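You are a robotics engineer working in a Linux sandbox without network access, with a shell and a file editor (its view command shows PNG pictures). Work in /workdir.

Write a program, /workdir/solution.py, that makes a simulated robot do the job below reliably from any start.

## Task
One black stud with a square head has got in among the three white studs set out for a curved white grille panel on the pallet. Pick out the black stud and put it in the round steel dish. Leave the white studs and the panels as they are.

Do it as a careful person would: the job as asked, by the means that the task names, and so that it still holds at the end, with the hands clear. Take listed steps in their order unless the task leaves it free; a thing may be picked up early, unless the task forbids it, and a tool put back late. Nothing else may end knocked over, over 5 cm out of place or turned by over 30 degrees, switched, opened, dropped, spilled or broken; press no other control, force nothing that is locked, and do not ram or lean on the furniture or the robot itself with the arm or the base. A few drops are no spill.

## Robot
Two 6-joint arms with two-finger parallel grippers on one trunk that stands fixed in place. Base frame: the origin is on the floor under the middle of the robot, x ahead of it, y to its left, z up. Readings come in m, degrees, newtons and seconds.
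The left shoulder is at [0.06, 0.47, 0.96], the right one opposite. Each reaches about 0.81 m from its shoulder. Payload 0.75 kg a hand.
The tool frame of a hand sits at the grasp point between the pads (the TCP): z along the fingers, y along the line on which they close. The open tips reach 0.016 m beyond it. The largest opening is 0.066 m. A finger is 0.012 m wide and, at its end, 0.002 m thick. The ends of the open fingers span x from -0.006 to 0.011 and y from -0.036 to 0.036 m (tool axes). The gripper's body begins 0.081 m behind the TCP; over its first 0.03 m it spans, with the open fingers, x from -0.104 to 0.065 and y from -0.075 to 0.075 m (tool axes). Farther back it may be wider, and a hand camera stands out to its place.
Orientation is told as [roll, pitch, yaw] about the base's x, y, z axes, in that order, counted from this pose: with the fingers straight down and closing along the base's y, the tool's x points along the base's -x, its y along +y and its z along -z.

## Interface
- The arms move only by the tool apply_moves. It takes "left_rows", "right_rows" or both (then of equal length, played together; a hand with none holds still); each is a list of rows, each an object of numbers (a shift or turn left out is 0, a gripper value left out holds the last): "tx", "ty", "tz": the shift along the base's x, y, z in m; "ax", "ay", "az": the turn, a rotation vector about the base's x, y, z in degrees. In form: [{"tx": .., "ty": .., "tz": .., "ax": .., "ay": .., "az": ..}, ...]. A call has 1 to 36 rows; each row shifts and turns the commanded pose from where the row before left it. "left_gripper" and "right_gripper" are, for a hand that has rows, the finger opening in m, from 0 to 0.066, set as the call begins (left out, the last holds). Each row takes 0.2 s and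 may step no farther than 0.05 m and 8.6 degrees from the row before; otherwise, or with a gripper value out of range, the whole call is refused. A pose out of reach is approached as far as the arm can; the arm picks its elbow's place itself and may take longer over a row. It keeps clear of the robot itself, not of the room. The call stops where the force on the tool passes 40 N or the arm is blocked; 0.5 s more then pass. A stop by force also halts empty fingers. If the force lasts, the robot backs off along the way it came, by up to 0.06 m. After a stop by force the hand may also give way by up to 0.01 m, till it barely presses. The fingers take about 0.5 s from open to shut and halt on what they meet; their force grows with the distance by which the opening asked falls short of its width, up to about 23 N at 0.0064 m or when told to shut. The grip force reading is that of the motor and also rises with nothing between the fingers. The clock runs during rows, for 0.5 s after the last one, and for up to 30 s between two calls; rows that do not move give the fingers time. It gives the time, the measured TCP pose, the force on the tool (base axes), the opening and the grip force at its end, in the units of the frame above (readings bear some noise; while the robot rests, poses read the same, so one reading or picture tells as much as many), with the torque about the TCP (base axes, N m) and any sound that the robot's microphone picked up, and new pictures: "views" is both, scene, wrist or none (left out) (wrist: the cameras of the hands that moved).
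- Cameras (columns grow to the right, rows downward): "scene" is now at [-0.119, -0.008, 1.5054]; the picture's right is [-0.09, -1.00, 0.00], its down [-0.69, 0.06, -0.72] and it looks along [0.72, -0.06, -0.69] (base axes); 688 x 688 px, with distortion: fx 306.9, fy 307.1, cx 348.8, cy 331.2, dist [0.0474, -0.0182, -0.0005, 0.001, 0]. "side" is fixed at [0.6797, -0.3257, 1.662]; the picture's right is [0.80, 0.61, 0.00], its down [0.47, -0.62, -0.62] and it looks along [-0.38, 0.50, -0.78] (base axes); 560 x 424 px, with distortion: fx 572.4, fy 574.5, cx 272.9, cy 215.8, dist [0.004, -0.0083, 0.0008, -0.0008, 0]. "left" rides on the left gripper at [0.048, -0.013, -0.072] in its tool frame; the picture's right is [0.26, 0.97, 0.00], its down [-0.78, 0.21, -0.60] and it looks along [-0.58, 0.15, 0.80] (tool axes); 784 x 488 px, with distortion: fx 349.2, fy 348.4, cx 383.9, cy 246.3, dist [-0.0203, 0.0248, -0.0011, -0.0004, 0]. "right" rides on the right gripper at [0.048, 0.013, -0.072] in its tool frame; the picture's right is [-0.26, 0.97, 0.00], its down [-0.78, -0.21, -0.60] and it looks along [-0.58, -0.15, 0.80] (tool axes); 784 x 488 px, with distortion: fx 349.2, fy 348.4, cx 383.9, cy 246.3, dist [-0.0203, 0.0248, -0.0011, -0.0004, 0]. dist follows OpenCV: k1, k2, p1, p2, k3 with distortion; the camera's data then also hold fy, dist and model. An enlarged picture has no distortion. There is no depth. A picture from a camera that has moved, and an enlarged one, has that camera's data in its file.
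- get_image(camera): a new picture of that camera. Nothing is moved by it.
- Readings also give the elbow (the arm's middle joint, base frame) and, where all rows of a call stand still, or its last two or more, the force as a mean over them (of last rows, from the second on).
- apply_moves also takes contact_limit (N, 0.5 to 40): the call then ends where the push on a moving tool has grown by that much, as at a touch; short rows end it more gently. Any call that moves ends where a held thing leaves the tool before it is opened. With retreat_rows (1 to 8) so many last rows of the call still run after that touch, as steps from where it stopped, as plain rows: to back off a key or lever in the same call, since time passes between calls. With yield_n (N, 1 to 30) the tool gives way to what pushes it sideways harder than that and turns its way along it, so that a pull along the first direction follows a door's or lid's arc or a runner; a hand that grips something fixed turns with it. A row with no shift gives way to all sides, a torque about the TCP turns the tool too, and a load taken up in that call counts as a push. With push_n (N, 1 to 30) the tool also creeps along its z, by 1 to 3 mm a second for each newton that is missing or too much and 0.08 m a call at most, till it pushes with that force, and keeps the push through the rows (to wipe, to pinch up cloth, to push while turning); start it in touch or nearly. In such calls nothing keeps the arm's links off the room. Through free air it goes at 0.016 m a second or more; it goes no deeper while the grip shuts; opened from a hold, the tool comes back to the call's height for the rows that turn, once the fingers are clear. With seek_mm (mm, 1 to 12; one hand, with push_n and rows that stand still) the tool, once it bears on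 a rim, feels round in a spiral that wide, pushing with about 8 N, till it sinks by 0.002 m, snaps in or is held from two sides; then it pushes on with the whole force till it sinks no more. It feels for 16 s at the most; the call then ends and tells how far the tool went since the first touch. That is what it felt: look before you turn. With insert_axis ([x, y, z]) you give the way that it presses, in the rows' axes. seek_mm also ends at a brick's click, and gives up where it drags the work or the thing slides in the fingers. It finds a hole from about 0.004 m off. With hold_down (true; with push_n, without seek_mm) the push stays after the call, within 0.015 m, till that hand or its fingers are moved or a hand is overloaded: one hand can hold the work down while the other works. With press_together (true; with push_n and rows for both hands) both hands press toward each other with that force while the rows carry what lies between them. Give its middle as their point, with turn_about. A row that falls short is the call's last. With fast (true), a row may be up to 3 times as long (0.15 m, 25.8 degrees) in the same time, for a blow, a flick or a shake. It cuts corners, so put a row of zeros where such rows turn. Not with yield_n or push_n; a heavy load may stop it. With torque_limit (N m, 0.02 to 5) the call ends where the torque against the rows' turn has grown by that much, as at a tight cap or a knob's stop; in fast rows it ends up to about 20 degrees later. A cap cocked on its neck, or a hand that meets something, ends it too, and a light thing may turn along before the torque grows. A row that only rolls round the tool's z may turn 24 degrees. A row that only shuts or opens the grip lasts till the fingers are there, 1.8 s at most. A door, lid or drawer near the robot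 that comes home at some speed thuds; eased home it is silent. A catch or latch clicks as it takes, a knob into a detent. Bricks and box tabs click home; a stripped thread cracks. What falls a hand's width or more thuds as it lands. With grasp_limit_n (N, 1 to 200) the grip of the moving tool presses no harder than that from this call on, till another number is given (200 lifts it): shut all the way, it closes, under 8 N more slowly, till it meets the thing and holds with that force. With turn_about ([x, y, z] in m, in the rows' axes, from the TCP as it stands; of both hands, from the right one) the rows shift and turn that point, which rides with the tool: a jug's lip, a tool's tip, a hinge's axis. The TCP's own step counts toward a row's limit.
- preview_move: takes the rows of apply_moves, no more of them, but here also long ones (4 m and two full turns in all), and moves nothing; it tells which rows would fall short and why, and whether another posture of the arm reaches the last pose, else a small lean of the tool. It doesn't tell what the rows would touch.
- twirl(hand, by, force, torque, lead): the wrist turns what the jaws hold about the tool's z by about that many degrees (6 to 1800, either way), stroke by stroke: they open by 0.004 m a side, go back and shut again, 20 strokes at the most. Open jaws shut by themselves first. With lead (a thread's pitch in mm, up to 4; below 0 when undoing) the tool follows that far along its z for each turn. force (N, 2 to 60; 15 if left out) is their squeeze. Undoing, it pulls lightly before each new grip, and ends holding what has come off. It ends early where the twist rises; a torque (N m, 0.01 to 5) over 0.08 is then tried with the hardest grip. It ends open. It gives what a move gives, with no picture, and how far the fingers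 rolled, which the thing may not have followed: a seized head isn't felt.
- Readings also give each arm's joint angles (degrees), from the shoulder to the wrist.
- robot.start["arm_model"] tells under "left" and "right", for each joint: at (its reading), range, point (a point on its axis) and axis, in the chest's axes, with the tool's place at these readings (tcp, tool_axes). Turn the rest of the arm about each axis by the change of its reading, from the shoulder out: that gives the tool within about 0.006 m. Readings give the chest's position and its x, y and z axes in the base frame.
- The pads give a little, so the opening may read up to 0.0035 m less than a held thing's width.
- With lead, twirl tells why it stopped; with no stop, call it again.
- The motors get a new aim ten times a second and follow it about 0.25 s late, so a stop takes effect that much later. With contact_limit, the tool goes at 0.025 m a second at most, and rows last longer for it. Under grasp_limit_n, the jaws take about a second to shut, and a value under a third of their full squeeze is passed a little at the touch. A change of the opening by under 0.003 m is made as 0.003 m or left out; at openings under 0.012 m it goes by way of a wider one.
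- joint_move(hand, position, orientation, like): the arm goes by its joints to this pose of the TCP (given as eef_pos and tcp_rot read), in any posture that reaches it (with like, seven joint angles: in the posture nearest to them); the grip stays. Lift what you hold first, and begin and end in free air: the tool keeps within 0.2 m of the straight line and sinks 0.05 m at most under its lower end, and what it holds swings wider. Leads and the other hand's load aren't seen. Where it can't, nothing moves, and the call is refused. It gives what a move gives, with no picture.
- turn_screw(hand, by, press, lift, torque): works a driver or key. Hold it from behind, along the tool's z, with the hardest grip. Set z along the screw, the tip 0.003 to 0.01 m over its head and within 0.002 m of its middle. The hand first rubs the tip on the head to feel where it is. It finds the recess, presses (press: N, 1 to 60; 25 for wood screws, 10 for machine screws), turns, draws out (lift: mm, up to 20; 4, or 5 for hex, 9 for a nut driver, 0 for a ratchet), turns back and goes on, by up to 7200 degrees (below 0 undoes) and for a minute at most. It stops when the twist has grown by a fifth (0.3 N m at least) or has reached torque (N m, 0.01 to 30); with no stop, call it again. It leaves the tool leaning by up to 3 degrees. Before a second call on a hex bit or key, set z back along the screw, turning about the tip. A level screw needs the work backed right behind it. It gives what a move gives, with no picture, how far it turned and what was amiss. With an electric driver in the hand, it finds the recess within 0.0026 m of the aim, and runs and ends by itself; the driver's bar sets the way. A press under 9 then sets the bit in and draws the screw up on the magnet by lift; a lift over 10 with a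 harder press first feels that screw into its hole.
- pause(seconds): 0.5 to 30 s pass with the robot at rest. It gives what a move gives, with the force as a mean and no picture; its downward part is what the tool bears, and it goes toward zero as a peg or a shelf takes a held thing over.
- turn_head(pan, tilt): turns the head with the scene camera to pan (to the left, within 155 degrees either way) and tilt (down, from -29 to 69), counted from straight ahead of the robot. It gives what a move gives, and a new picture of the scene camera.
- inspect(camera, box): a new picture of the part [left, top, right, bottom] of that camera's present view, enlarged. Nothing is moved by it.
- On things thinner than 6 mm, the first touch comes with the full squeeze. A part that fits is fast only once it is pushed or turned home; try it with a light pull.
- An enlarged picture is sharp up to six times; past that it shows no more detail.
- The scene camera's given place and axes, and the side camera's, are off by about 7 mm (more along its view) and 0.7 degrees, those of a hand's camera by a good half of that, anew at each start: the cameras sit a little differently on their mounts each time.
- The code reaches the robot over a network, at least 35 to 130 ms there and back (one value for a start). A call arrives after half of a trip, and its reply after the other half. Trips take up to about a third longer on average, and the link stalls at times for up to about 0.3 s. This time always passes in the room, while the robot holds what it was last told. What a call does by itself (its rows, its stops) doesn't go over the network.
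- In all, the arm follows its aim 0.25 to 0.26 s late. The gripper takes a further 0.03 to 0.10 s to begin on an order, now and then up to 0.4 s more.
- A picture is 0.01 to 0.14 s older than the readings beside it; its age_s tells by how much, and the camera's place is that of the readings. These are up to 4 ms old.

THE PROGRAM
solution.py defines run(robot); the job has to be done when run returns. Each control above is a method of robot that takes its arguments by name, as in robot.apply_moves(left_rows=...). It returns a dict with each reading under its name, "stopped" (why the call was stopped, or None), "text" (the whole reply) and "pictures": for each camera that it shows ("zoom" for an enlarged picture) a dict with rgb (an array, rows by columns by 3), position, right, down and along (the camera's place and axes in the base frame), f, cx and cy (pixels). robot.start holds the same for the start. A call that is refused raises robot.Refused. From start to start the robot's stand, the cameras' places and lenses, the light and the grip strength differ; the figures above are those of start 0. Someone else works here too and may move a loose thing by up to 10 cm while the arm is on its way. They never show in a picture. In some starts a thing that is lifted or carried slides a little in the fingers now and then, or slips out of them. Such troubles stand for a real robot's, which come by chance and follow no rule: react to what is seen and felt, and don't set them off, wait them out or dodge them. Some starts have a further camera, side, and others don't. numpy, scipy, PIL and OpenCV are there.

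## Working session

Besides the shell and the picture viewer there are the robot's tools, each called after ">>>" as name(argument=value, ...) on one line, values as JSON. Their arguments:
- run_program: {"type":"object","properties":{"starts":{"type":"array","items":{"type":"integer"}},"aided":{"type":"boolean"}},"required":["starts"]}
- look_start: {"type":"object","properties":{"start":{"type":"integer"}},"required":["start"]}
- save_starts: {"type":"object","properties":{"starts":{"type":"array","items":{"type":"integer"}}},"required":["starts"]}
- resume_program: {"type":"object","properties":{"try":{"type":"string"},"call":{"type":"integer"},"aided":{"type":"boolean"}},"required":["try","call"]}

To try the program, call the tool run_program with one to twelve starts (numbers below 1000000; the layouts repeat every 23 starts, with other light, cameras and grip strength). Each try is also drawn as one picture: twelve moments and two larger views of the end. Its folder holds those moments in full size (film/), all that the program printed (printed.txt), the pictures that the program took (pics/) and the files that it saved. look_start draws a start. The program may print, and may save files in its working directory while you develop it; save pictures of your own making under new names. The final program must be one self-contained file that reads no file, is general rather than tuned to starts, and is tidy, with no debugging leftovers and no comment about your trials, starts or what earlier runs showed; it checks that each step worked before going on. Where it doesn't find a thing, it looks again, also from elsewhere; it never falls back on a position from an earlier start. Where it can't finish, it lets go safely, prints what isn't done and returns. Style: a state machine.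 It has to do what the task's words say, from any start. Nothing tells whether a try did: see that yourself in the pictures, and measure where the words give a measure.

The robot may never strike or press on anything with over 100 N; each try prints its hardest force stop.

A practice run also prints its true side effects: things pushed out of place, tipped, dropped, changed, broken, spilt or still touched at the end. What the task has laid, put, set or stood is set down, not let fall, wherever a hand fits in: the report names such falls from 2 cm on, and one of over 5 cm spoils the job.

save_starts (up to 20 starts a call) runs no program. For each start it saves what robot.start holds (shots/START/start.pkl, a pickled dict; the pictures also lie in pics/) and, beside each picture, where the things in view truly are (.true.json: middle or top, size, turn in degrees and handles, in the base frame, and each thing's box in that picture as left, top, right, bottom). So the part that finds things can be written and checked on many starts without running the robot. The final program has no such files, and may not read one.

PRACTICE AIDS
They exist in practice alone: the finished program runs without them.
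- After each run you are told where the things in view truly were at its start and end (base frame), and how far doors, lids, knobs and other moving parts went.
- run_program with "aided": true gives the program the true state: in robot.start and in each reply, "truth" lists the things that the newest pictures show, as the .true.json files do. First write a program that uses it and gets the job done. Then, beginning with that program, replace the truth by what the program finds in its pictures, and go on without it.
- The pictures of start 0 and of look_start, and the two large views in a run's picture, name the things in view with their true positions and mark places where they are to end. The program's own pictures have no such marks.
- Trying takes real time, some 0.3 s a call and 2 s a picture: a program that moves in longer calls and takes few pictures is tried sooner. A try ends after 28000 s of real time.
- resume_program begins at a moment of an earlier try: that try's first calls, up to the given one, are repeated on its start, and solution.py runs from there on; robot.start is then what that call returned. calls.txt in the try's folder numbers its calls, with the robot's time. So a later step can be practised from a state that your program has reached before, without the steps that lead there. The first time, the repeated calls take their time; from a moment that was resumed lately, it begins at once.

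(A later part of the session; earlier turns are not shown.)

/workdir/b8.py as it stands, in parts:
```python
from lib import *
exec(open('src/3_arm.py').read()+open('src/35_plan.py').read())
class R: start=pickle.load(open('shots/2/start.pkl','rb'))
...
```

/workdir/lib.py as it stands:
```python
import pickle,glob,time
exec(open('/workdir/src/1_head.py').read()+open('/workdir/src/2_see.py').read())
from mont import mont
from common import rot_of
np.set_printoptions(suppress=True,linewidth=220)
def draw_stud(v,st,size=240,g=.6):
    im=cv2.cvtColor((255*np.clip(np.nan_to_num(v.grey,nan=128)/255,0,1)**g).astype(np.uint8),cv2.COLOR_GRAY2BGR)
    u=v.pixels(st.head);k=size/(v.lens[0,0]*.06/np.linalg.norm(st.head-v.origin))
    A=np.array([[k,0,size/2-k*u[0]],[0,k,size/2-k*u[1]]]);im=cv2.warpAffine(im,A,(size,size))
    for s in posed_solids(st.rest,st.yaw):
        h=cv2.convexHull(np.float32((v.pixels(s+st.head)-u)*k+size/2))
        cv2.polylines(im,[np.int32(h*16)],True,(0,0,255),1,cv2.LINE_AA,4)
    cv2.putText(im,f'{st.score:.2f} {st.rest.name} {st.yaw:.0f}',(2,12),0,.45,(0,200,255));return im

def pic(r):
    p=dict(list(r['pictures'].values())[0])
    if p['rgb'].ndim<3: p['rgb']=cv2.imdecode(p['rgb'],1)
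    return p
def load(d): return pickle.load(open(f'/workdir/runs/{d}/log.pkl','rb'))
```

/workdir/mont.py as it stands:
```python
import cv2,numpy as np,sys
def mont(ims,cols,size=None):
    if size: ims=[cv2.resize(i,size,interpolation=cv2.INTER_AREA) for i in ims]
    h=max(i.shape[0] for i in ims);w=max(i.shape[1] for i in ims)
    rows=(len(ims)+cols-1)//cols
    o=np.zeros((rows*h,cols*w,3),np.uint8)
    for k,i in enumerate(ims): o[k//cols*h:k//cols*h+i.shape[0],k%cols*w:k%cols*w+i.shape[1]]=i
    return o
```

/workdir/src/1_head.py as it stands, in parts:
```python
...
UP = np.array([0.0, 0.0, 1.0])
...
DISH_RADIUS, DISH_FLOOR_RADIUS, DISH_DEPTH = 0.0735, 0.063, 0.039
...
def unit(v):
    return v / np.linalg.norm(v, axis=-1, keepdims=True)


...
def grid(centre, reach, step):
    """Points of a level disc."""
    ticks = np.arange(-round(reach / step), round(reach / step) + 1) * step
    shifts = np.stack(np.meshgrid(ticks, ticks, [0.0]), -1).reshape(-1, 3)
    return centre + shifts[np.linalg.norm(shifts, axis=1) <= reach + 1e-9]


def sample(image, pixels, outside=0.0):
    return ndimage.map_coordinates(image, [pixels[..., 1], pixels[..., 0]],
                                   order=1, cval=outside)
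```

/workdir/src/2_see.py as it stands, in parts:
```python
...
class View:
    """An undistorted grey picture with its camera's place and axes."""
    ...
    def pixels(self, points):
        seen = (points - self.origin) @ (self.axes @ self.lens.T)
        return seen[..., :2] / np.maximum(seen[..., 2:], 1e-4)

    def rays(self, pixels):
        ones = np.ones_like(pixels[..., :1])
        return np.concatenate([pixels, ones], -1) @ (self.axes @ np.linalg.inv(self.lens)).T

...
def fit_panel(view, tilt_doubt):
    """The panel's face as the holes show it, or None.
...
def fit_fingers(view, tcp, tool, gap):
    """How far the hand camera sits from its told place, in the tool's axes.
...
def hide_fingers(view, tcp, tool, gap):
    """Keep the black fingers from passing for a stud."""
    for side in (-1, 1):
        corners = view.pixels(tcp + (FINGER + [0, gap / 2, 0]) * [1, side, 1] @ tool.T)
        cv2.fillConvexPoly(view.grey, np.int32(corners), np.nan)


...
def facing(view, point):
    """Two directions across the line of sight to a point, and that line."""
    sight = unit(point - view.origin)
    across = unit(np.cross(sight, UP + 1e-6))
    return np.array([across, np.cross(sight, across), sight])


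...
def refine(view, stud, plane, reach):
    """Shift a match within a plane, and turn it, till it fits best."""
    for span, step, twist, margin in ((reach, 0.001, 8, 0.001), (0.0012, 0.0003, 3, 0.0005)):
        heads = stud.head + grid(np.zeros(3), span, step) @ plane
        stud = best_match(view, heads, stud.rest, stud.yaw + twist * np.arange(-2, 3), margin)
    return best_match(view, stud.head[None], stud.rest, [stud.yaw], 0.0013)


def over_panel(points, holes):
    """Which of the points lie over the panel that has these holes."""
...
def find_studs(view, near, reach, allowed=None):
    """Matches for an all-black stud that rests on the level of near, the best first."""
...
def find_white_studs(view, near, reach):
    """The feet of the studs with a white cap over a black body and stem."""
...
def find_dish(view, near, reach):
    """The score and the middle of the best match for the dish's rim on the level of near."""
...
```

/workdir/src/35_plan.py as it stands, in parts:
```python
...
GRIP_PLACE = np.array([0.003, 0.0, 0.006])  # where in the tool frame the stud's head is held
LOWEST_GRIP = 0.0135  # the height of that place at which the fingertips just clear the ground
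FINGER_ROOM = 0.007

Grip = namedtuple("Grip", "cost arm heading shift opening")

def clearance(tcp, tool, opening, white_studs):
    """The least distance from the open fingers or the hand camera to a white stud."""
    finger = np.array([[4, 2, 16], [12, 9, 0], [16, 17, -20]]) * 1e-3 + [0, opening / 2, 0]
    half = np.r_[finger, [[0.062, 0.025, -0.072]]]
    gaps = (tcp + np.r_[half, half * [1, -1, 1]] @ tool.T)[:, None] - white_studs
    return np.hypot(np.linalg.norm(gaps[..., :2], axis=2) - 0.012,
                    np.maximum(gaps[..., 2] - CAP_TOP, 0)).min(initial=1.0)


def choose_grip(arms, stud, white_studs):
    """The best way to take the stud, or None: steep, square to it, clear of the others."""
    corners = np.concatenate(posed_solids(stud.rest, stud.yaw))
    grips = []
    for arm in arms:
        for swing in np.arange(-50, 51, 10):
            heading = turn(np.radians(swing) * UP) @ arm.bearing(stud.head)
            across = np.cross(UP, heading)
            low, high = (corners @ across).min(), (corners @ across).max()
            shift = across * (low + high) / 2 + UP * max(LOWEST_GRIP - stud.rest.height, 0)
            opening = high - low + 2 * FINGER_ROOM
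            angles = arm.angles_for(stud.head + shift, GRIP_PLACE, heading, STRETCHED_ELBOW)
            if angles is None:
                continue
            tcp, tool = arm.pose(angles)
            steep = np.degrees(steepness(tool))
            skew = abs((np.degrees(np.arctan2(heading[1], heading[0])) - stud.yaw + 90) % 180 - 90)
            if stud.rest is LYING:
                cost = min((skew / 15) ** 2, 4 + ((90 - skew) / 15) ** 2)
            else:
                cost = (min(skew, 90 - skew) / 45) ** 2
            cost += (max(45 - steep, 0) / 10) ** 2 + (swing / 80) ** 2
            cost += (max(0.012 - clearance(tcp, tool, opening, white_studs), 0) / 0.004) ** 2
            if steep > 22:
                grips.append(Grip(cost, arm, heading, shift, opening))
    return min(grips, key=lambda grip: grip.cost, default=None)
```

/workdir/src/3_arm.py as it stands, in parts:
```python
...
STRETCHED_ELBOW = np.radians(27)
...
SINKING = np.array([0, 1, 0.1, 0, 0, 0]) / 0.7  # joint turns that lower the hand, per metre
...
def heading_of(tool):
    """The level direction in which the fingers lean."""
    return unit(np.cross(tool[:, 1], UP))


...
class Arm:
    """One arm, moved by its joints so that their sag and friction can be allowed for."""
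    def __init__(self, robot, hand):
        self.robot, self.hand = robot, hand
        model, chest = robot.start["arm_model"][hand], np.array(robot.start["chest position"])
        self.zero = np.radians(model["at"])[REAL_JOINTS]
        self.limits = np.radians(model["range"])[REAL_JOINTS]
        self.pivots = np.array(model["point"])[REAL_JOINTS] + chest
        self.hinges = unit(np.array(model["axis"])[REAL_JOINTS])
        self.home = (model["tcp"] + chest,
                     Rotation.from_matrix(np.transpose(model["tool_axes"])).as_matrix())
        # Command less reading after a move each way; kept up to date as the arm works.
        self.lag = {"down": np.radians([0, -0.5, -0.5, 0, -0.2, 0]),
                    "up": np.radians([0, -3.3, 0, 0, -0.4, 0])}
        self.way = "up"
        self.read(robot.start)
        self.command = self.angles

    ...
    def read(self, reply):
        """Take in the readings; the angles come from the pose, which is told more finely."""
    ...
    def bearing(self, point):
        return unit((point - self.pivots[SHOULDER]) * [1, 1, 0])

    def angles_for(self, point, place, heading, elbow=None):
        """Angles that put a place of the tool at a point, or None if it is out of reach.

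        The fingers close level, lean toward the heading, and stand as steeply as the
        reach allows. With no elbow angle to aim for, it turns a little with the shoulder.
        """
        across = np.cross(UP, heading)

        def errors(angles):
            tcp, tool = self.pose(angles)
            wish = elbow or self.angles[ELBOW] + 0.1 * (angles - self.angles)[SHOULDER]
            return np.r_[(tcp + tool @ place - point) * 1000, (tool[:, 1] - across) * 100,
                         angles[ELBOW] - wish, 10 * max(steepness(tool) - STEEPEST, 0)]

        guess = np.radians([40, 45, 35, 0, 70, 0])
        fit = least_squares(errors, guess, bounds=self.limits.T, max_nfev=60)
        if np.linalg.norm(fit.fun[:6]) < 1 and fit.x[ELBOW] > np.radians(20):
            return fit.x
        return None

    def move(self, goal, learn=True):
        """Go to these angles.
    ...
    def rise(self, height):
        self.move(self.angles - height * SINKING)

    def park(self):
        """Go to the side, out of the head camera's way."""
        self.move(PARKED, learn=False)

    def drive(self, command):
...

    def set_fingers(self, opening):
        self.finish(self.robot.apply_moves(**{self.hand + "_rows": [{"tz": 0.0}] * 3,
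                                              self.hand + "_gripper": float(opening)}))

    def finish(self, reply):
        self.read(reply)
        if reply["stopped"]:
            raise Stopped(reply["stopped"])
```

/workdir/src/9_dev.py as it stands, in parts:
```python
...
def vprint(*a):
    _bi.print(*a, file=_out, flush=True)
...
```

View /workdir/m1.png

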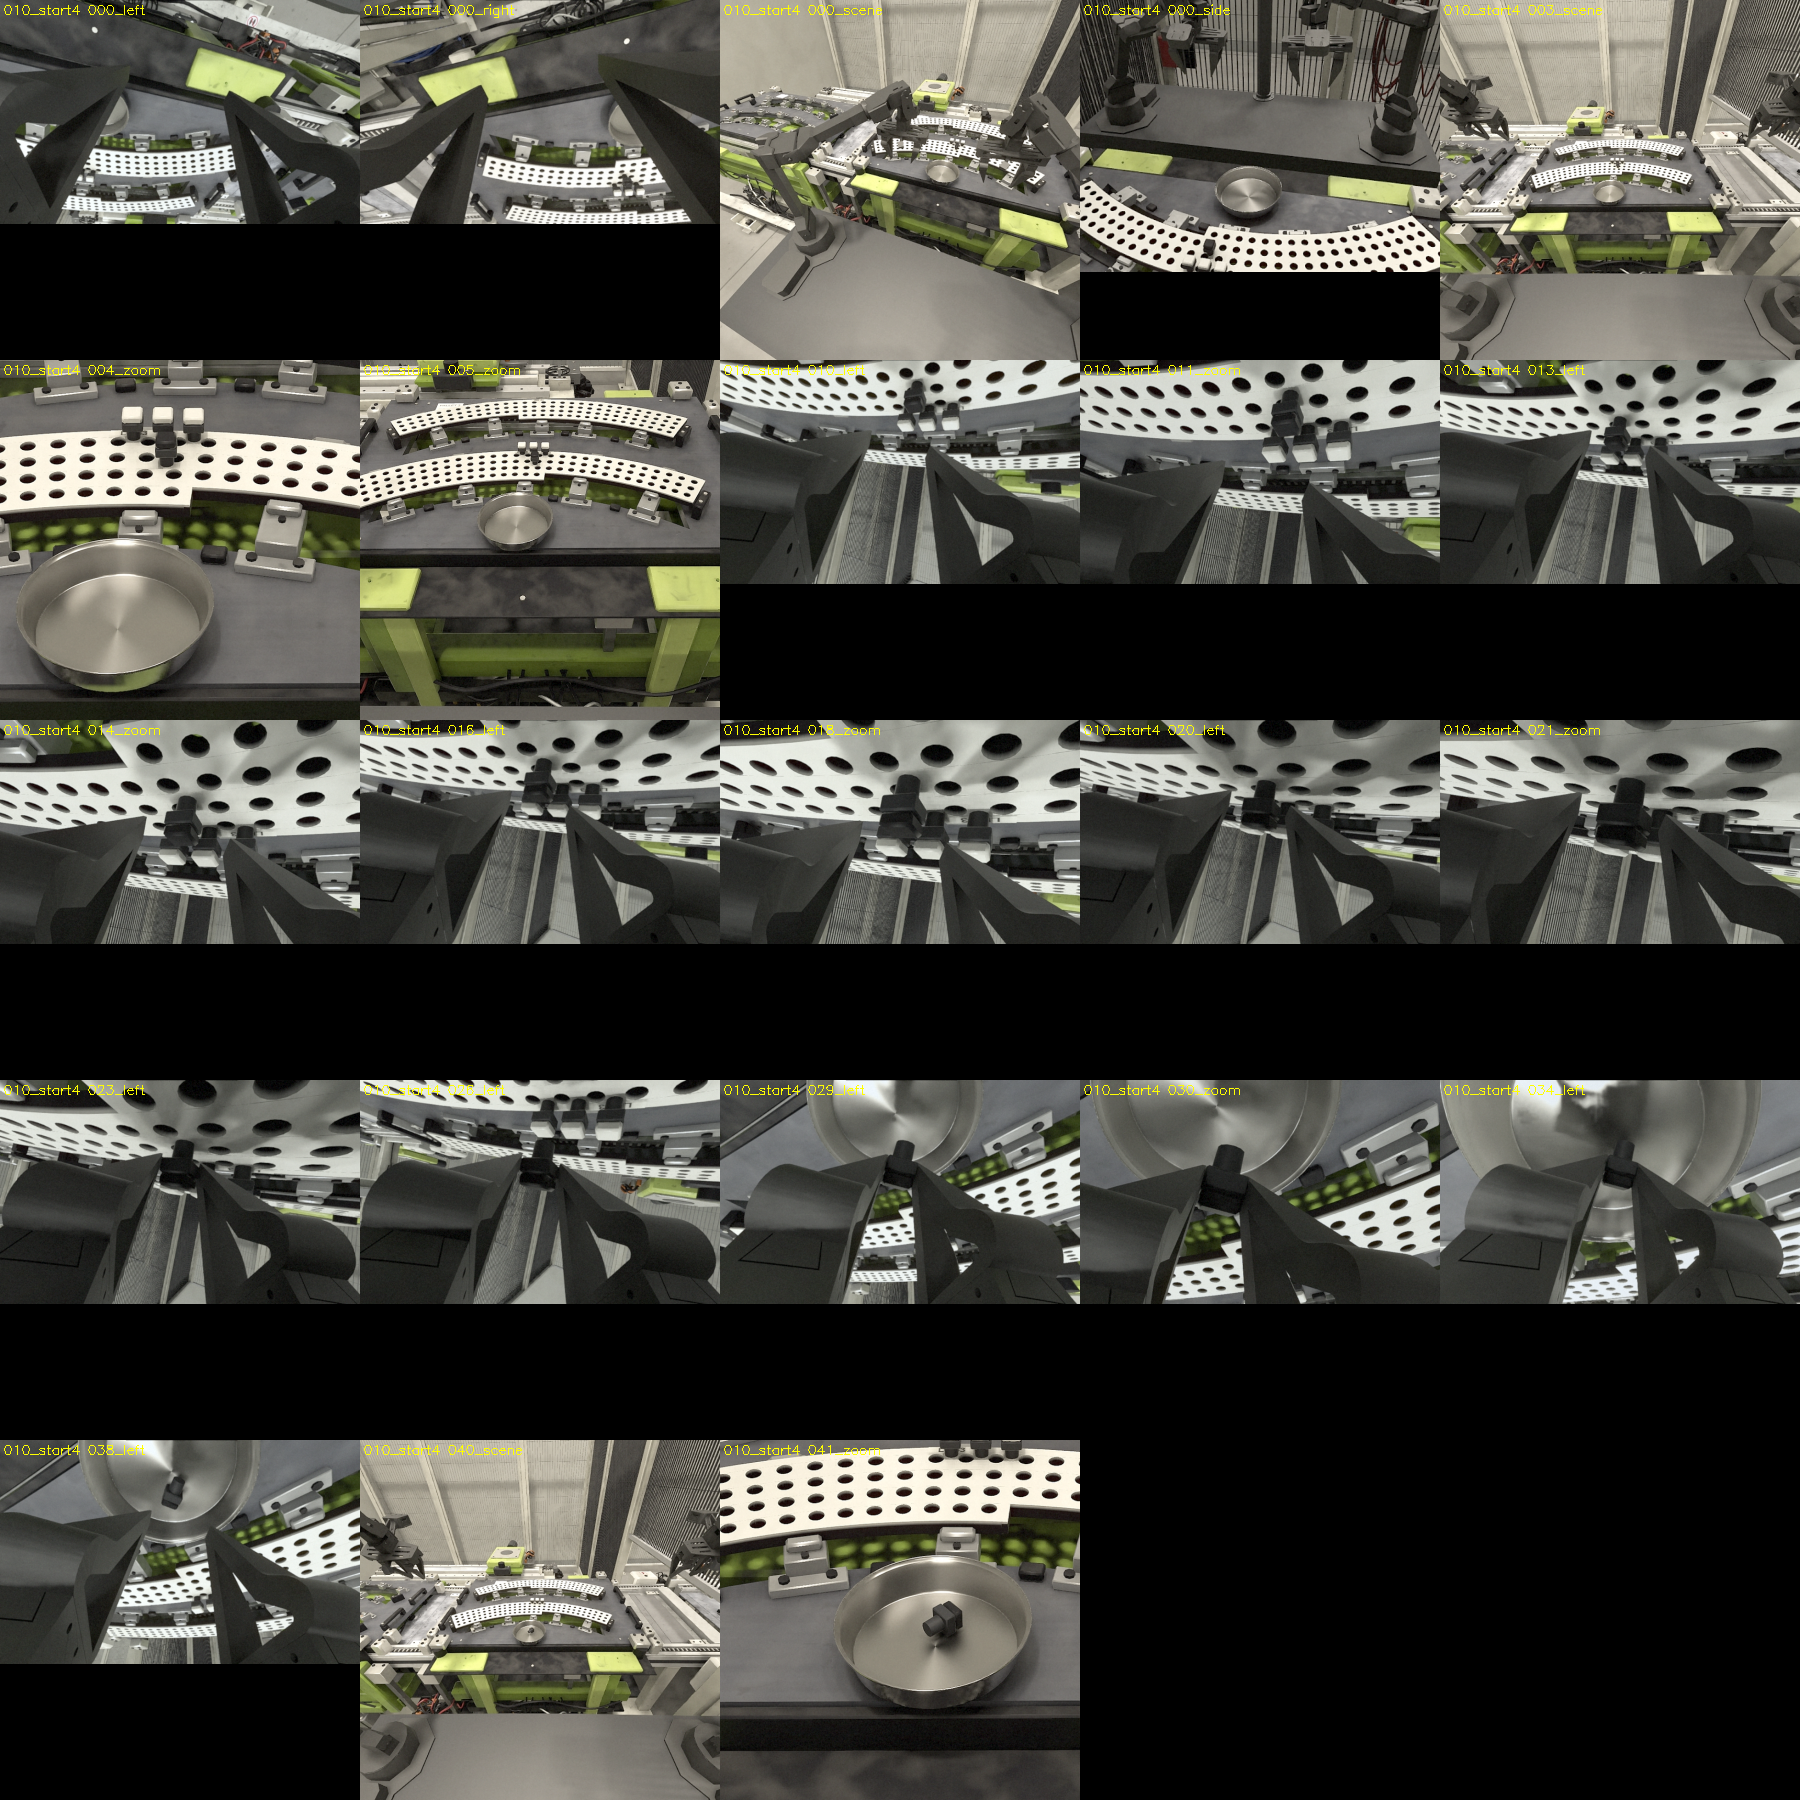

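```bash
cd /workdir && cat runs/010_start4/verbose.txt | cut -c1-170; tail -22 runs/010_start8/verbose.txt | cut -c1-170
```

```text
cat: runs/010_start4/verbose.txt: No such file or directory
tail: cannot open 'runs/010_start8/verbose.txt' for reading: No such file or directory
```

```bash
cd /workdir && python - <<'E'
from lib import *
for d in ('010_start4','010_start8'):
    log=load(d);h='left' if 'left_rows' in log[6][1] else 'right'
    for i,(n,k,r) in enumerate(log):
        if h+'_rows' in k: print(i+1,len(k[h+'_rows']),r['t'],r[h+'_eef_pos'],r[h+'_joint angles'],r[h+'_finger_gap'],r[h+'_contact_force'],r['stopped'])
E
```

```text
6 16 12.5 [0.317, 0.4259, 1.4664] [9.4, -11.9, 0.0, 28.4, 0.4, 99.5, 0.0] 0.0391 [3.3, 2.1, 4.0] None
7 27 18.4 [0.6086, 0.0677, 1.0672] [36.3, 45.4, 0.0, 28.3, -0.2, 63.0, -0.1] 0.0391 [3.8, -2.7, 7.3] None
10 4 20.7 [0.6246, 0.0718, 1.0198] [35.1, 49.6, 0.0, 28.4, 0.5, 61.4, 0.5] 0.0391 [-24.2, 17.0, -6.4] None
13 6 23.4 [0.6453, 0.0618, 1.0142] [34.9, 50.9, 0.0, 30.3, -0.2, 51.5, -0.2] 0.0391 [-17.9, 11.6, -2.7] None
16 5 25.8 [0.6588, 0.0516, 0.9894] [34.9, 54.2, 0.0, 30.1, 0.2, 45.4, -0.3] 0.0391 [-16.3, 10.7, 0.1] None
19 4 28.1 [0.659, 0.0515, 0.9893] [34.9, 54.3, 0.0, 30.0, 0.5, 45.3, -0.3] 0.0251 [-17.3, 10.9, 0.5] None
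21 5 29.8 [0.657, 0.0542, 1.0413] [34.8, 50.4, 0.0, 29.8, 0.2, 45.2, -0.3] 0.0251 [19.4, -12.8, 1.8] None
23 23 35.0 [0.4813, 0.0842, 1.0396] [42.5, 42.9, 0.0, 28.3, -0.1, 97.5, 0.0] 0.0182 [-7.5, 7.8, -9.6] None
26 6 37.5 [0.4882, 0.0831, 0.9668] [42.2, 46.2, 0.0, 36.0, -0.4, 91.5, 0.0] 0.0182 [4.1, -4.2, 5.5] None
27 2 38.6 [0.4877, 0.0827, 0.965] [42.2, 46.4, 0.0, 36.0, -0.1, 91.5, 0.0] 0.0181 [-2.8, 1.9, 6.1] None
28 2 39.5 [0.4878, 0.0827, 0.9649] [42.2, 46.4, 0.0, 36.0, -0.2, 91.5, 0.0] 0.0181 [-14.5, 12.3, 1.2] None
30 4 41.7 [0.4881, 0.0829, 0.968] [42.2, 46.4, 0.0, 35.4, -0.2, 92.0, 0.0] 0.0391 [-4.1, 3.4, -0.4] None
31 6 43.5 [0.4833, 0.0884, 1.0367] [42.1, 39.0, 0.0, 36.4, -0.2, 91.8, 0.0] 0.0391 [8.1, -9.6, 0.6] None
6 16 12.2 [0.3152, 0.4254, 1.4666] [9.9, -12.2, 0.0, 28.6, 0.0, 99.5, 0.1] 0.0389 [1.8, 3.7, -10.4] None
7 28 18.4 [0.6145, 0.0455, 1.0545] [37.5, 47.9, 0.0, 27.8, -0.4, 57.7, -0.1] 0.0389 [2.4, 0.2, 5.1] None
10 6 21.1 [0.6319, 0.0248, 1.017] [37.8, 52.3, 0.0, 28.6, 0.3, 48.4, 0.0] 0.0389 [5.8, -3.2, 7.3] None
13 6 23.8 [0.647, 0.0132, 0.9962] [37.9, 55.2, 0.0, 29.7, 0.1, 39.6, -0.1] 0.0389 [-24.2, 18.4, -3.2] None
16 6 26.5 [0.6617, 0.0017, 0.9801] [37.9, 58.5, 0.0, 29.8, 0.3, 30.1, -0.2] 0.0389 [-15.8, 11.2, 1.1] None
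19 4 28.7 [0.6622, 0.0012, 0.9788] [37.9, 58.2, 0.0, 30.9, 0.3, 28.6, -0.3] 0.0252 [13.0, -9.5, 5.6] None
21 5 30.4 [0.6575, 0.0045, 1.0276] [37.8, 53.7, 0.0, 32.1, 0.6, 29.1, -0.6] 0.0252 [-1.7, 0.6, -8.5] None
23 25 36.1 [0.4861, 0.0349, 1.0198] [45.6, 44.8, 0.0, 30.2, -0.1, 85.8, 0.6] 0.0168 [-4.9, 5.6, -9.1] None
26 5 38.4 [0.4885, 0.0303, 0.9576] [45.7, 50.4, 0.0, 30.8, 0.1, 84.8, -0.3] 0.0168 [4.3, -4.7, 7.0] None
27 2 39.4 [0.4886, 0.0306, 0.95] [45.7, 51.6, 0.0, 29.8, 0.1, 85.5, -0.3] 0.0168 [-22.2, 22.3, -6.9] None
28 2 40.3 [0.4891, 0.0303, 0.9497] [45.7, 51.2, 0.0, 30.6, 0.1, 84.8, -0.3] 0.0168 [16.6, -18.2, 16.1] None
30 4 42.4 [0.4875, 0.0288, 0.9496] [45.8, 50.8, 0.0, 31.5, 0.2, 84.1, -0.3] 0.0386 [18.6, -19.8, 10.4] None
31 6 44.2 [0.484, 0.0333, 1.0248] [45.7, 44.1, 0.0, 30.7, 0.3, 85.4, -0.6] 0.0389 [-0.3, 1.6, -8.1] None
```

```bash
cd /workdir && cat > mk.sh <<'E'
cd /workdir; cat src/1_head.py src/2_see.py src/3_arm.py src/35_plan.py src/4_job.py > solution.py; [ "$1" = final ] || cat src/9_dev.py >> solution.py
E
python - <<'E'
import re
p='src/3_arm.py';s=open(p).read()
s=s.replace('''    def park(self):''','''    def touch_down(self, depth):
        """Go on sinking in small steps till the hand is held up; tells whether it was."""
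        def lag():
            return self.tcp[2] - self.pose(self.command)[0][2]

        free = lag()
        for _ in range(round(depth / 0.005)):
            self.drive(self.command + 0.005 * SINKING)
            if lag() > free + 0.006:
                self.drive(self.command - 0.005 * SINKING)
                return True
        return False

    def park(self):''')
s=s.replace('''        self.way = "up"
        self.read(robot.start)''','''        self.way = "up"
        self.shut = False
        self.read(robot.start)''')
s=s.replace('''    def set_fingers(self, opening):
''','''    def set_fingers(self, opening):
        self.shut = opening == 0
''')
s=s.replace('''    def finish(self, reply):''','''    def holds(self):
        return self.shut and self.gap > 0.008

    def finish(self, reply):''')
s=s.replace("max_nfev=60","max_nfev=150")
open(p,'w').write(s)
p='src/35_plan.py';s=open(p).read()
s=s.replace('''            cost += (max(0.012 - clearance''','''            camera_height = (tcp + tool @ CAMERA_CORNER - stud.head)[2] + stud.rest.height
            cost += (max(0.008 - camera_height, 0) / 0.004) ** 2
            cost += (max(0.012 - clearance''')
s=s.replace("half = np.r_[finger, [[0.062, 0.025, -0.072]]]","half = np.r_[finger, [CAMERA_CORNER]]")
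s=s.replace("FINGER_ROOM = 0.007\n","FINGER_ROOM = 0.007\nCAMERA_CORNER = np.array([0.065, 0.025, -0.076])\n")
open(p,'w').write(s)
E
cat > src/4_job.py <<'E'


# ---------------------------------------------------------------- the cameras

def enlarge(robot, camera, whole, pixel, half):
    size = np.array(whole.grey.shape[::-1])
    middle = np.clip(pixel, half, size - half)
    box = np.r_[middle - half, middle + half].astype(int).tolist()
    return View(robot.inspect(camera=camera, box=box)["pictures"]["zoom"])


def on_level(view, level):
    """The point of this level in the middle of the picture."""
    ray = view.rays(np.array(view.grey.shape[::-1]) / 2)
    return view.origin + ray * (level - view.origin[2]) / ray[2]


class HeadCamera:
    """The scene camera. Its places are good to a centimetre or two."""

    def __init__(self, robot):
        self.robot = robot
        self.tilt, self.level, self.whole = np.eye(3), None, None

    def aim(self, pan, tilt):
        self.whole = View(self.robot.turn_head(pan=pan, tilt=tilt)["pictures"]["scene"])

    def look(self, half, point=None):
        """An enlarged picture round a point, or else of the middle of the view."""
        pixel = self.whole.lens[:2, 2] if point is None else self.whole.pixels(point)
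        view = enlarge(self.robot, "scene", self.whole, pixel, half)
        view.axes = self.tilt @ view.axes
        return view

    def look_at_panel(self):
        """A close picture and the holes in it, or None for them."""
        view = self.look(57)
        panel = fit_panel(view, 0.003)
        if not panel:
            return view, None
        self.tilt = panel.tilt @ self.tilt
        self.level = view.origin[2] - panel.drop
        view.axes = panel.tilt @ view.axes
        return view, view.origin + panel.holes


class HandCamera:
    """A hand's camera. It tells places as they truly lie from the TCP's reading."""

    def __init__(self, robot, arm):
        self.robot, self.arm = robot, arm
        self.shifts = []
        self.tilt, self.level = np.eye(3), None

    def look(self, point=None, with_panel=True):
        """A picture enlarged round a point, or else the whole one."""
        arm = self.arm
        view = View(self.robot.get_image(camera=arm.hand)["pictures"][arm.hand])
        if not arm.shut:
            share, shift = fit_fingers(view, arm.tcp, arm.tool, arm.gap)
            if share > 0.5:
                self.shifts.append(shift)
        if point is not None:
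            view = enlarge(self.robot, arm.hand, view, view.pixels(point), 170)
        panel = fit_panel(view, 0.1) if with_panel else None
        if panel:
            self.tilt = panel.tilt
        shift = np.median(self.shifts, axis=0) if self.shifts else np.zeros(3)
        view.axes = self.tilt @ view.axes
        view.origin = arm.tcp + self.tilt @ (view.origin + arm.tool @ shift - arm.tcp)
        if panel:
            self.level = view.origin[2] - panel.drop
        vprint("  look", len(self.shifts), shift * 1e3, panel and len(panel.holes), np.degrees(Rotation.from_matrix(self.tilt).as_rotvec()), self.level)
        hide_fingers(view, arm.tcp, self.tilt @ arm.tool, arm.gap)
        return view

    def grip_place(self):
        """The grip place in the tool's axes as they are read."""
        return self.arm.tool.T @ self.tilt @ self.arm.tool @ GRIP_PLACE

    def miss(self, point):
        """How far a point lies from the grip place, in the tool's true axes."""
        return (point - self.arm.tcp) @ self.tilt @ self.arm.tool - GRIP_PLACE


# ---------------------------------------------------------------- the job

HEAD_POSES = ((0, 37), (0, 44), (14, 39), (-14, 39), (0, 30), (28, 42), (-28, 42))
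STAND_OFFS = (0.095, 0.055, 0.028)
GRIP_TOLERANCE = np.array([0.004, 0.003, 0.004])
CARRY_HEIGHT = 0.05
STUD_FOUND, STUD_TRACKED, DISH_FOUND = 0.35, 0.2, 0.45  # least scores of a match
MOST_SETBACKS = 8


class Setback(Exception):
    """A step did not work."""


def best(studs, least):
    return studs[0] if studs and studs[0].score > least else None


def stud_in_dish(view, dish):
    floor = dish - DISH_DEPTH * UP
    view.backdrop = np.nanmedian(sample(view.grey, view.pixels(grid(floor, 0.05, 0.005)), np.nan))
    studs = find_studs(view, floor, DISH_FLOOR_RADIUS)
    view.backdrop = view.white
    vprint("  in dish", [(round(s.score, 2), s.rest.name) for s in studs[:2]])
    return best(studs, STUD_FOUND)


class Job:
    """The state machine. Each state is a method that returns the next state."""

    def __init__(self, robot):
        self.robot = robot
        self.arms = [Arm(robot, hand) for hand in ("left", "right")]
        self.head = HeadCamera(robot)
        self.cameras = {arm: HandCamera(robot, arm) for arm in self.arms}
        self.arm = self.camera = self.stud = self.white_studs = self.dish = self.grip = None
        self.offset = np.zeros(3)  # a place as the hand sees it, less as the head sees it
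        self.setbacks = 0

    def run(self):
        state = self.clear_view
        while state:
            vprint("STATE", state.__name__)
            try:
                state = state()
            except (Setback, Stopped, self.robot.Refused) as trouble:
                print(f"{state.__name__}: {trouble}")
                vprint(f"SETBACK {state.__name__}: {trouble}")
                self.setbacks += 1
                if self.setbacks > MOST_SETBACKS:
                    return
                state = self.lift if self.arm and self.arm.holds() else self.clear_view

    # Steps that the states share.

    def go_to(self, point, heading, elbow=None):
        angles = self.arm.angles_for(point, self.camera.grip_place(), heading, elbow)
        if angles is None:
            raise Setback("a place is out of reach")
        self.arm.move(angles)

    def stand_off(self, distance, elbow=None):
        """Go so far behind and above the grip."""
        away = 0.76 * UP - 0.65 * self.grip.heading
        self.go_to(self.stud.head + self.grip.shift + distance * away, self.grip.heading, elbow)

    def plan(self, arms):
        self.grip = choose_grip(arms, self.stud, self.white_studs)
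        if not self.grip:
            raise Setback("the stud is out of reach")
        self.arm = self.grip.arm
        self.camera = self.cameras[self.arm]
        vprint("  plan", self.arm.hand, self.grip.cost, np.degrees(np.arctan2(*self.grip.heading[1::-1])), self.grip.opening)

    def follow(self, view, head, plane):
        self.stud = refine(view, self.stud._replace(head=head), plane, 0.012)
        vprint("  follow", self.stud, self.camera.miss(self.stud.head + self.grip.shift) * 1e3)
        if self.stud.score < STUD_TRACKED:
            raise Setback("the stud is no longer where it was")

    # The states.

    def clear_view(self):
        if self.arm:
            if self.arm.shut:
                self.arm.set_fingers(self.grip.opening)
            self.arm.rise(0.1)
        for arm in self.arms:
            arm.park()
        self.arm = None
        return self.survey

    def survey(self):
        self.dish = None
        for pose in HEAD_POSES:
            self.head.aim(*pose)
            close, holes = self.head.look_at_panel()
            if holes is None:
                continue
            if self.dish is None:
                wide = self.head.look(150)
                score, dish = find_dish(wide, on_level(wide, self.head.level), 0.45)
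                vprint("  dish", score, dish)
                if score < DISH_FOUND:
                    continue
                self.dish = dish
                if stud_in_dish(self.head.look(57, dish), dish):
                    print("The black stud is in the dish.")
                    return None
            studs = find_studs(close, on_level(close, self.head.level), 0.3,
                               lambda points: over_panel(points, holes))
            vprint("  studs", studs[:1])
            self.stud = best(studs, STUD_FOUND)
            if self.stud:
                self.white_studs = find_white_studs(close, np.r_[self.stud.head[:2], self.head.level], 0.12)
                return self.reach
        print("NOT FOUND")
        return None

    def reach(self):
        self.plan(self.arms)
        self.arm.set_fingers(self.grip.opening)
        self.stand_off(STAND_OFFS[0], STRETCHED_ELBOW)
        return self.sight

    def sight(self):
        view = self.camera.look(self.stud.head)
        if self.camera.level is None:
            raise Setback("the hand camera does not see the panel")
        studs = find_studs(view, np.r_[self.stud.head[:2], self.camera.level], 0.04)
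        vprint("  sight", studs[:1])
        stud = best(studs, STUD_FOUND)
        if not stud:
            raise Setback("the hand camera does not see the stud")
        self.offset = np.r_[(stud.head - self.stud.head)[:2], self.camera.level - self.head.level]
        self.stud, self.white_studs = stud, self.white_studs + self.offset
        self.plan([self.arm])
        if abs(self.grip.opening - self.arm.gap) > 0.003:
            self.arm.set_fingers(self.grip.opening)
        return self.approach

    def approach(self):
        for distance in STAND_OFFS[1:]:
            self.stand_off(distance)
            view = self.camera.look(self.stud.head)
            self.follow(view, np.r_[self.stud.head[:2], self.camera.level + self.stud.rest.height], np.eye(3))
        return self.align

    def align(self):
        for _ in range(5):
            self.stand_off(0.0)
            view = self.camera.look(self.stud.head, with_panel=False)
            self.follow(view, self.stud.head, facing(view, self.stud.head))
            if np.all(np.abs(self.camera.miss(self.stud.head + self.grip.shift)) < GRIP_TOLERANCE):
                return self.take
        raise Setback("the fingers do not settle round the stud")

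    def take(self):
        self.arm.set_fingers(0.0)
        if not self.arm.holds():
            raise Setback("the fingers shut on nothing")
        return self.lift

    def lift(self):
        self.arm.rise(max(self.camera.level + CARRY_HEIGHT + 0.01 - self.arm.tcp[2], 0))
        if not self.arm.holds():
            raise Setback("the stud slipped out")
        return self.carry

    def carry(self):
        wide = self.head.look(100, self.dish)
        score, dish = find_dish(wide, self.dish, 0.13)
        vprint("  dish", score, dish)
        if score > DISH_FOUND:
            self.dish = dish
        goal = self.dish + self.offset + CARRY_HEIGHT * UP
        start, heading = self.arm.tcp + self.arm.tool @ GRIP_PLACE, heading_of(self.arm.tool)
        for share in (1 / 3, 2 / 3, 1):
            self.go_to(start + share * (goal - start),
                       unit(heading + share * (self.arm.bearing(goal) - heading)))
            if not self.arm.holds():
                raise Setback("the stud slipped out")
        return self.lower

    def lower(self):
        view = self.camera.look(with_panel=False)
        score, middle = find_dish(view, self.dish + self.offset, 0.05)
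        vprint("  hand dish", score, middle, self.dish + self.offset)
        heading = self.arm.bearing(middle)
        self.go_to(middle - 0.012 * heading + (0.032 - DISH_DEPTH) * UP, heading)
        if not self.arm.touch_down(0.04):
            raise Setback("no floor felt")
        self.middle = middle
        return self.release

    def release(self):
        self.camera.look(with_panel=False)
        self.arm.set_fingers(self.arm.gap + 0.02)
        self.arm.rise(0.09)
        stud_in_dish(self.camera.look(self.middle - DISH_DEPTH * UP, with_panel=False), self.middle)
        return self.clear_view


def run(robot):
    Job(robot).run()
E
sh mk.sh; python -c "import ast;ast.parse(open('solution.py').read())"; python b8.py | tail -18
```

```text
[0.613, -0.003]
    standing 0 right cost 0.5 head 20 el 40 open 0.037 clear 0.013 [ 45.  56.  27. -24.  52.  32.] 1.0
    lying 0 right cost 0.3 head 6 el 51 open 0.033 clear 0.031 [ 42.  54.  27. -24.  68.  39.] 1.1
    lying 45 right cost 0.0 head 46 el 56 open 0.033 clear 0.044 [ 34.  53.  27.   7.  67. -13.] 1.0
    lying 90 right cost 1.2 head 76 el 45 open 0.035 clear 0.036 [ 26.  55.  27.  35.  69. -54.] 1.1
    lying 135 right cost 4.0 head 46 el 56 open 0.043 clear 0.044 [ 33.  53.  27.   8.  67. -13.] 1.1
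[0.663, 0.047]
    standing 0 left cost 0.7 head -25 el 39 open 0.038 clear 0.015 [ 38.  56.  27. -14.  47.  17.] 1.0
    lying 0 right cost 4.3 head 27 el 34 open 0.039 clear 0.035 [ 40.  58.  27. -17.  41.  20.] 1.2
    lying 45 right cost 1.2 head 47 el 34 open 0.033 clear 0.042 [ 34.  58.  27.  16.  41. -20.] 1.0
    lying 90 right cost 8.2 head 27 el 35 open 0.046 clear 0.035 [ 39.  58.  27. -16.  41.  19.] 1.0
    lying 135 right cost 5.2 head 37 el 35 open 0.045 clear 0.039 [36. 58. 27.  1. 41. -1.] 1.0
[0.663, -0.003]
    standing 0 right cost 3.2 head 38 el 30 open 0.039 clear 0.010 [38. 59. 27. -0. 35. -0.] 0.9
    lying 0 right cost 1.0 head 13 el 41 open 0.035 clear 0.032 [ 39.  56.  27. -24.  53.  32.] 0.8
    lying 45 right cost 0.0 head 43 el 44 open 0.033 clear 0.042 [ 31.  56.  27.  11.  53. -16.] 0.8
    lying 90 right cost 4.2 head 63 el 35 open 0.039 clear 0.039 [ 25.  58.  27.  39.  54. -50.] 0.9
    lying 135 right cost 4.0 head 43 el 44 open 0.043 clear 0.042 [ 30.  56.  27.  12.  52. -16.] 0.7
```

>>> run_program(starts=[0,3,7], aided=true)

```text
start 0: the program ran to its end; ended at 64 s after 59 calls; force stops 0; side effects: none; picture: runs/014_start0/film.png
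truly, at the start (base frame, m): grille stud middle [0.613, -0.003, 0.974], turned -90.0 degrees; steel parts dish middle [0.43, 0.03, 0.941], turned -90.0 degrees; left-hand grille panel middle [0.558, 0.029, 0.953], turned -90.0 degrees; grille stud middle [0.651, -0.027, 0.974], turned -90.0 degrees; grille stud middle [0.653, 0.001, 0.974], turned -90.0 degrees; grille stud middle [0.654, 0.029, 0.974], turned -90.0 degrees
truly, at the end (base frame, m): grille stud middle [0.444, 0.042, 0.943], turned -39.0 degrees; steel parts dish middle [0.43, 0.03, 0.941], turned -90.0 degrees
NOT FOUND

start 3: the program ran to its end; ended at 65 s after 60 calls; force stops 0; side effects: none; picture: runs/014_start3/film.png
truly, at the start (base frame, m): grille stud middle [0.613, -0.003, 0.974], turned -90.0 degrees; steel parts dish middle [0.43, 0.03, 0.941], turned -90.0 degrees; left-hand grille panel middle [0.558, 0.029, 0.953], turned -90.0 degrees; grille stud middle [0.651, -0.027, 0.974], turned -90.0 degrees; grille stud middle [0.653, 0.001, 0.974], turned -90.0 degrees; grille stud middle [0.654, 0.029, 0.974], turned -90.0 degrees
truly, at the end (base frame, m): grille stud middle [0.431, 0.038, 0.943], turned -138.0 degrees; steel parts dish middle [0.43, 0.03, 0.941], turned -90.0 degrees
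NOT FOUND

start 7: the program ran to its end; ended at 67 s after 60 calls; force stops 0; side effects: none; picture: runs/014_start7/film.png
truly, at the start (base frame, m): grille stud middle [0.663, 0.047, 0.974], turned -90.0 degrees; steel parts dish middle [0.48, 0.08, 0.941], turned -90.0 degrees; left-hand grille panel middle [0.608, 0.079, 0.953], turned -90.0 degrees
truly, at the end (base frame, m): grille stud middle [0.486, 0.085, 0.943], turned -133.0 degrees; steel parts dish middle [0.48, 0.08, 0.941], turned -90.0 degrees
NOT FOUND
```

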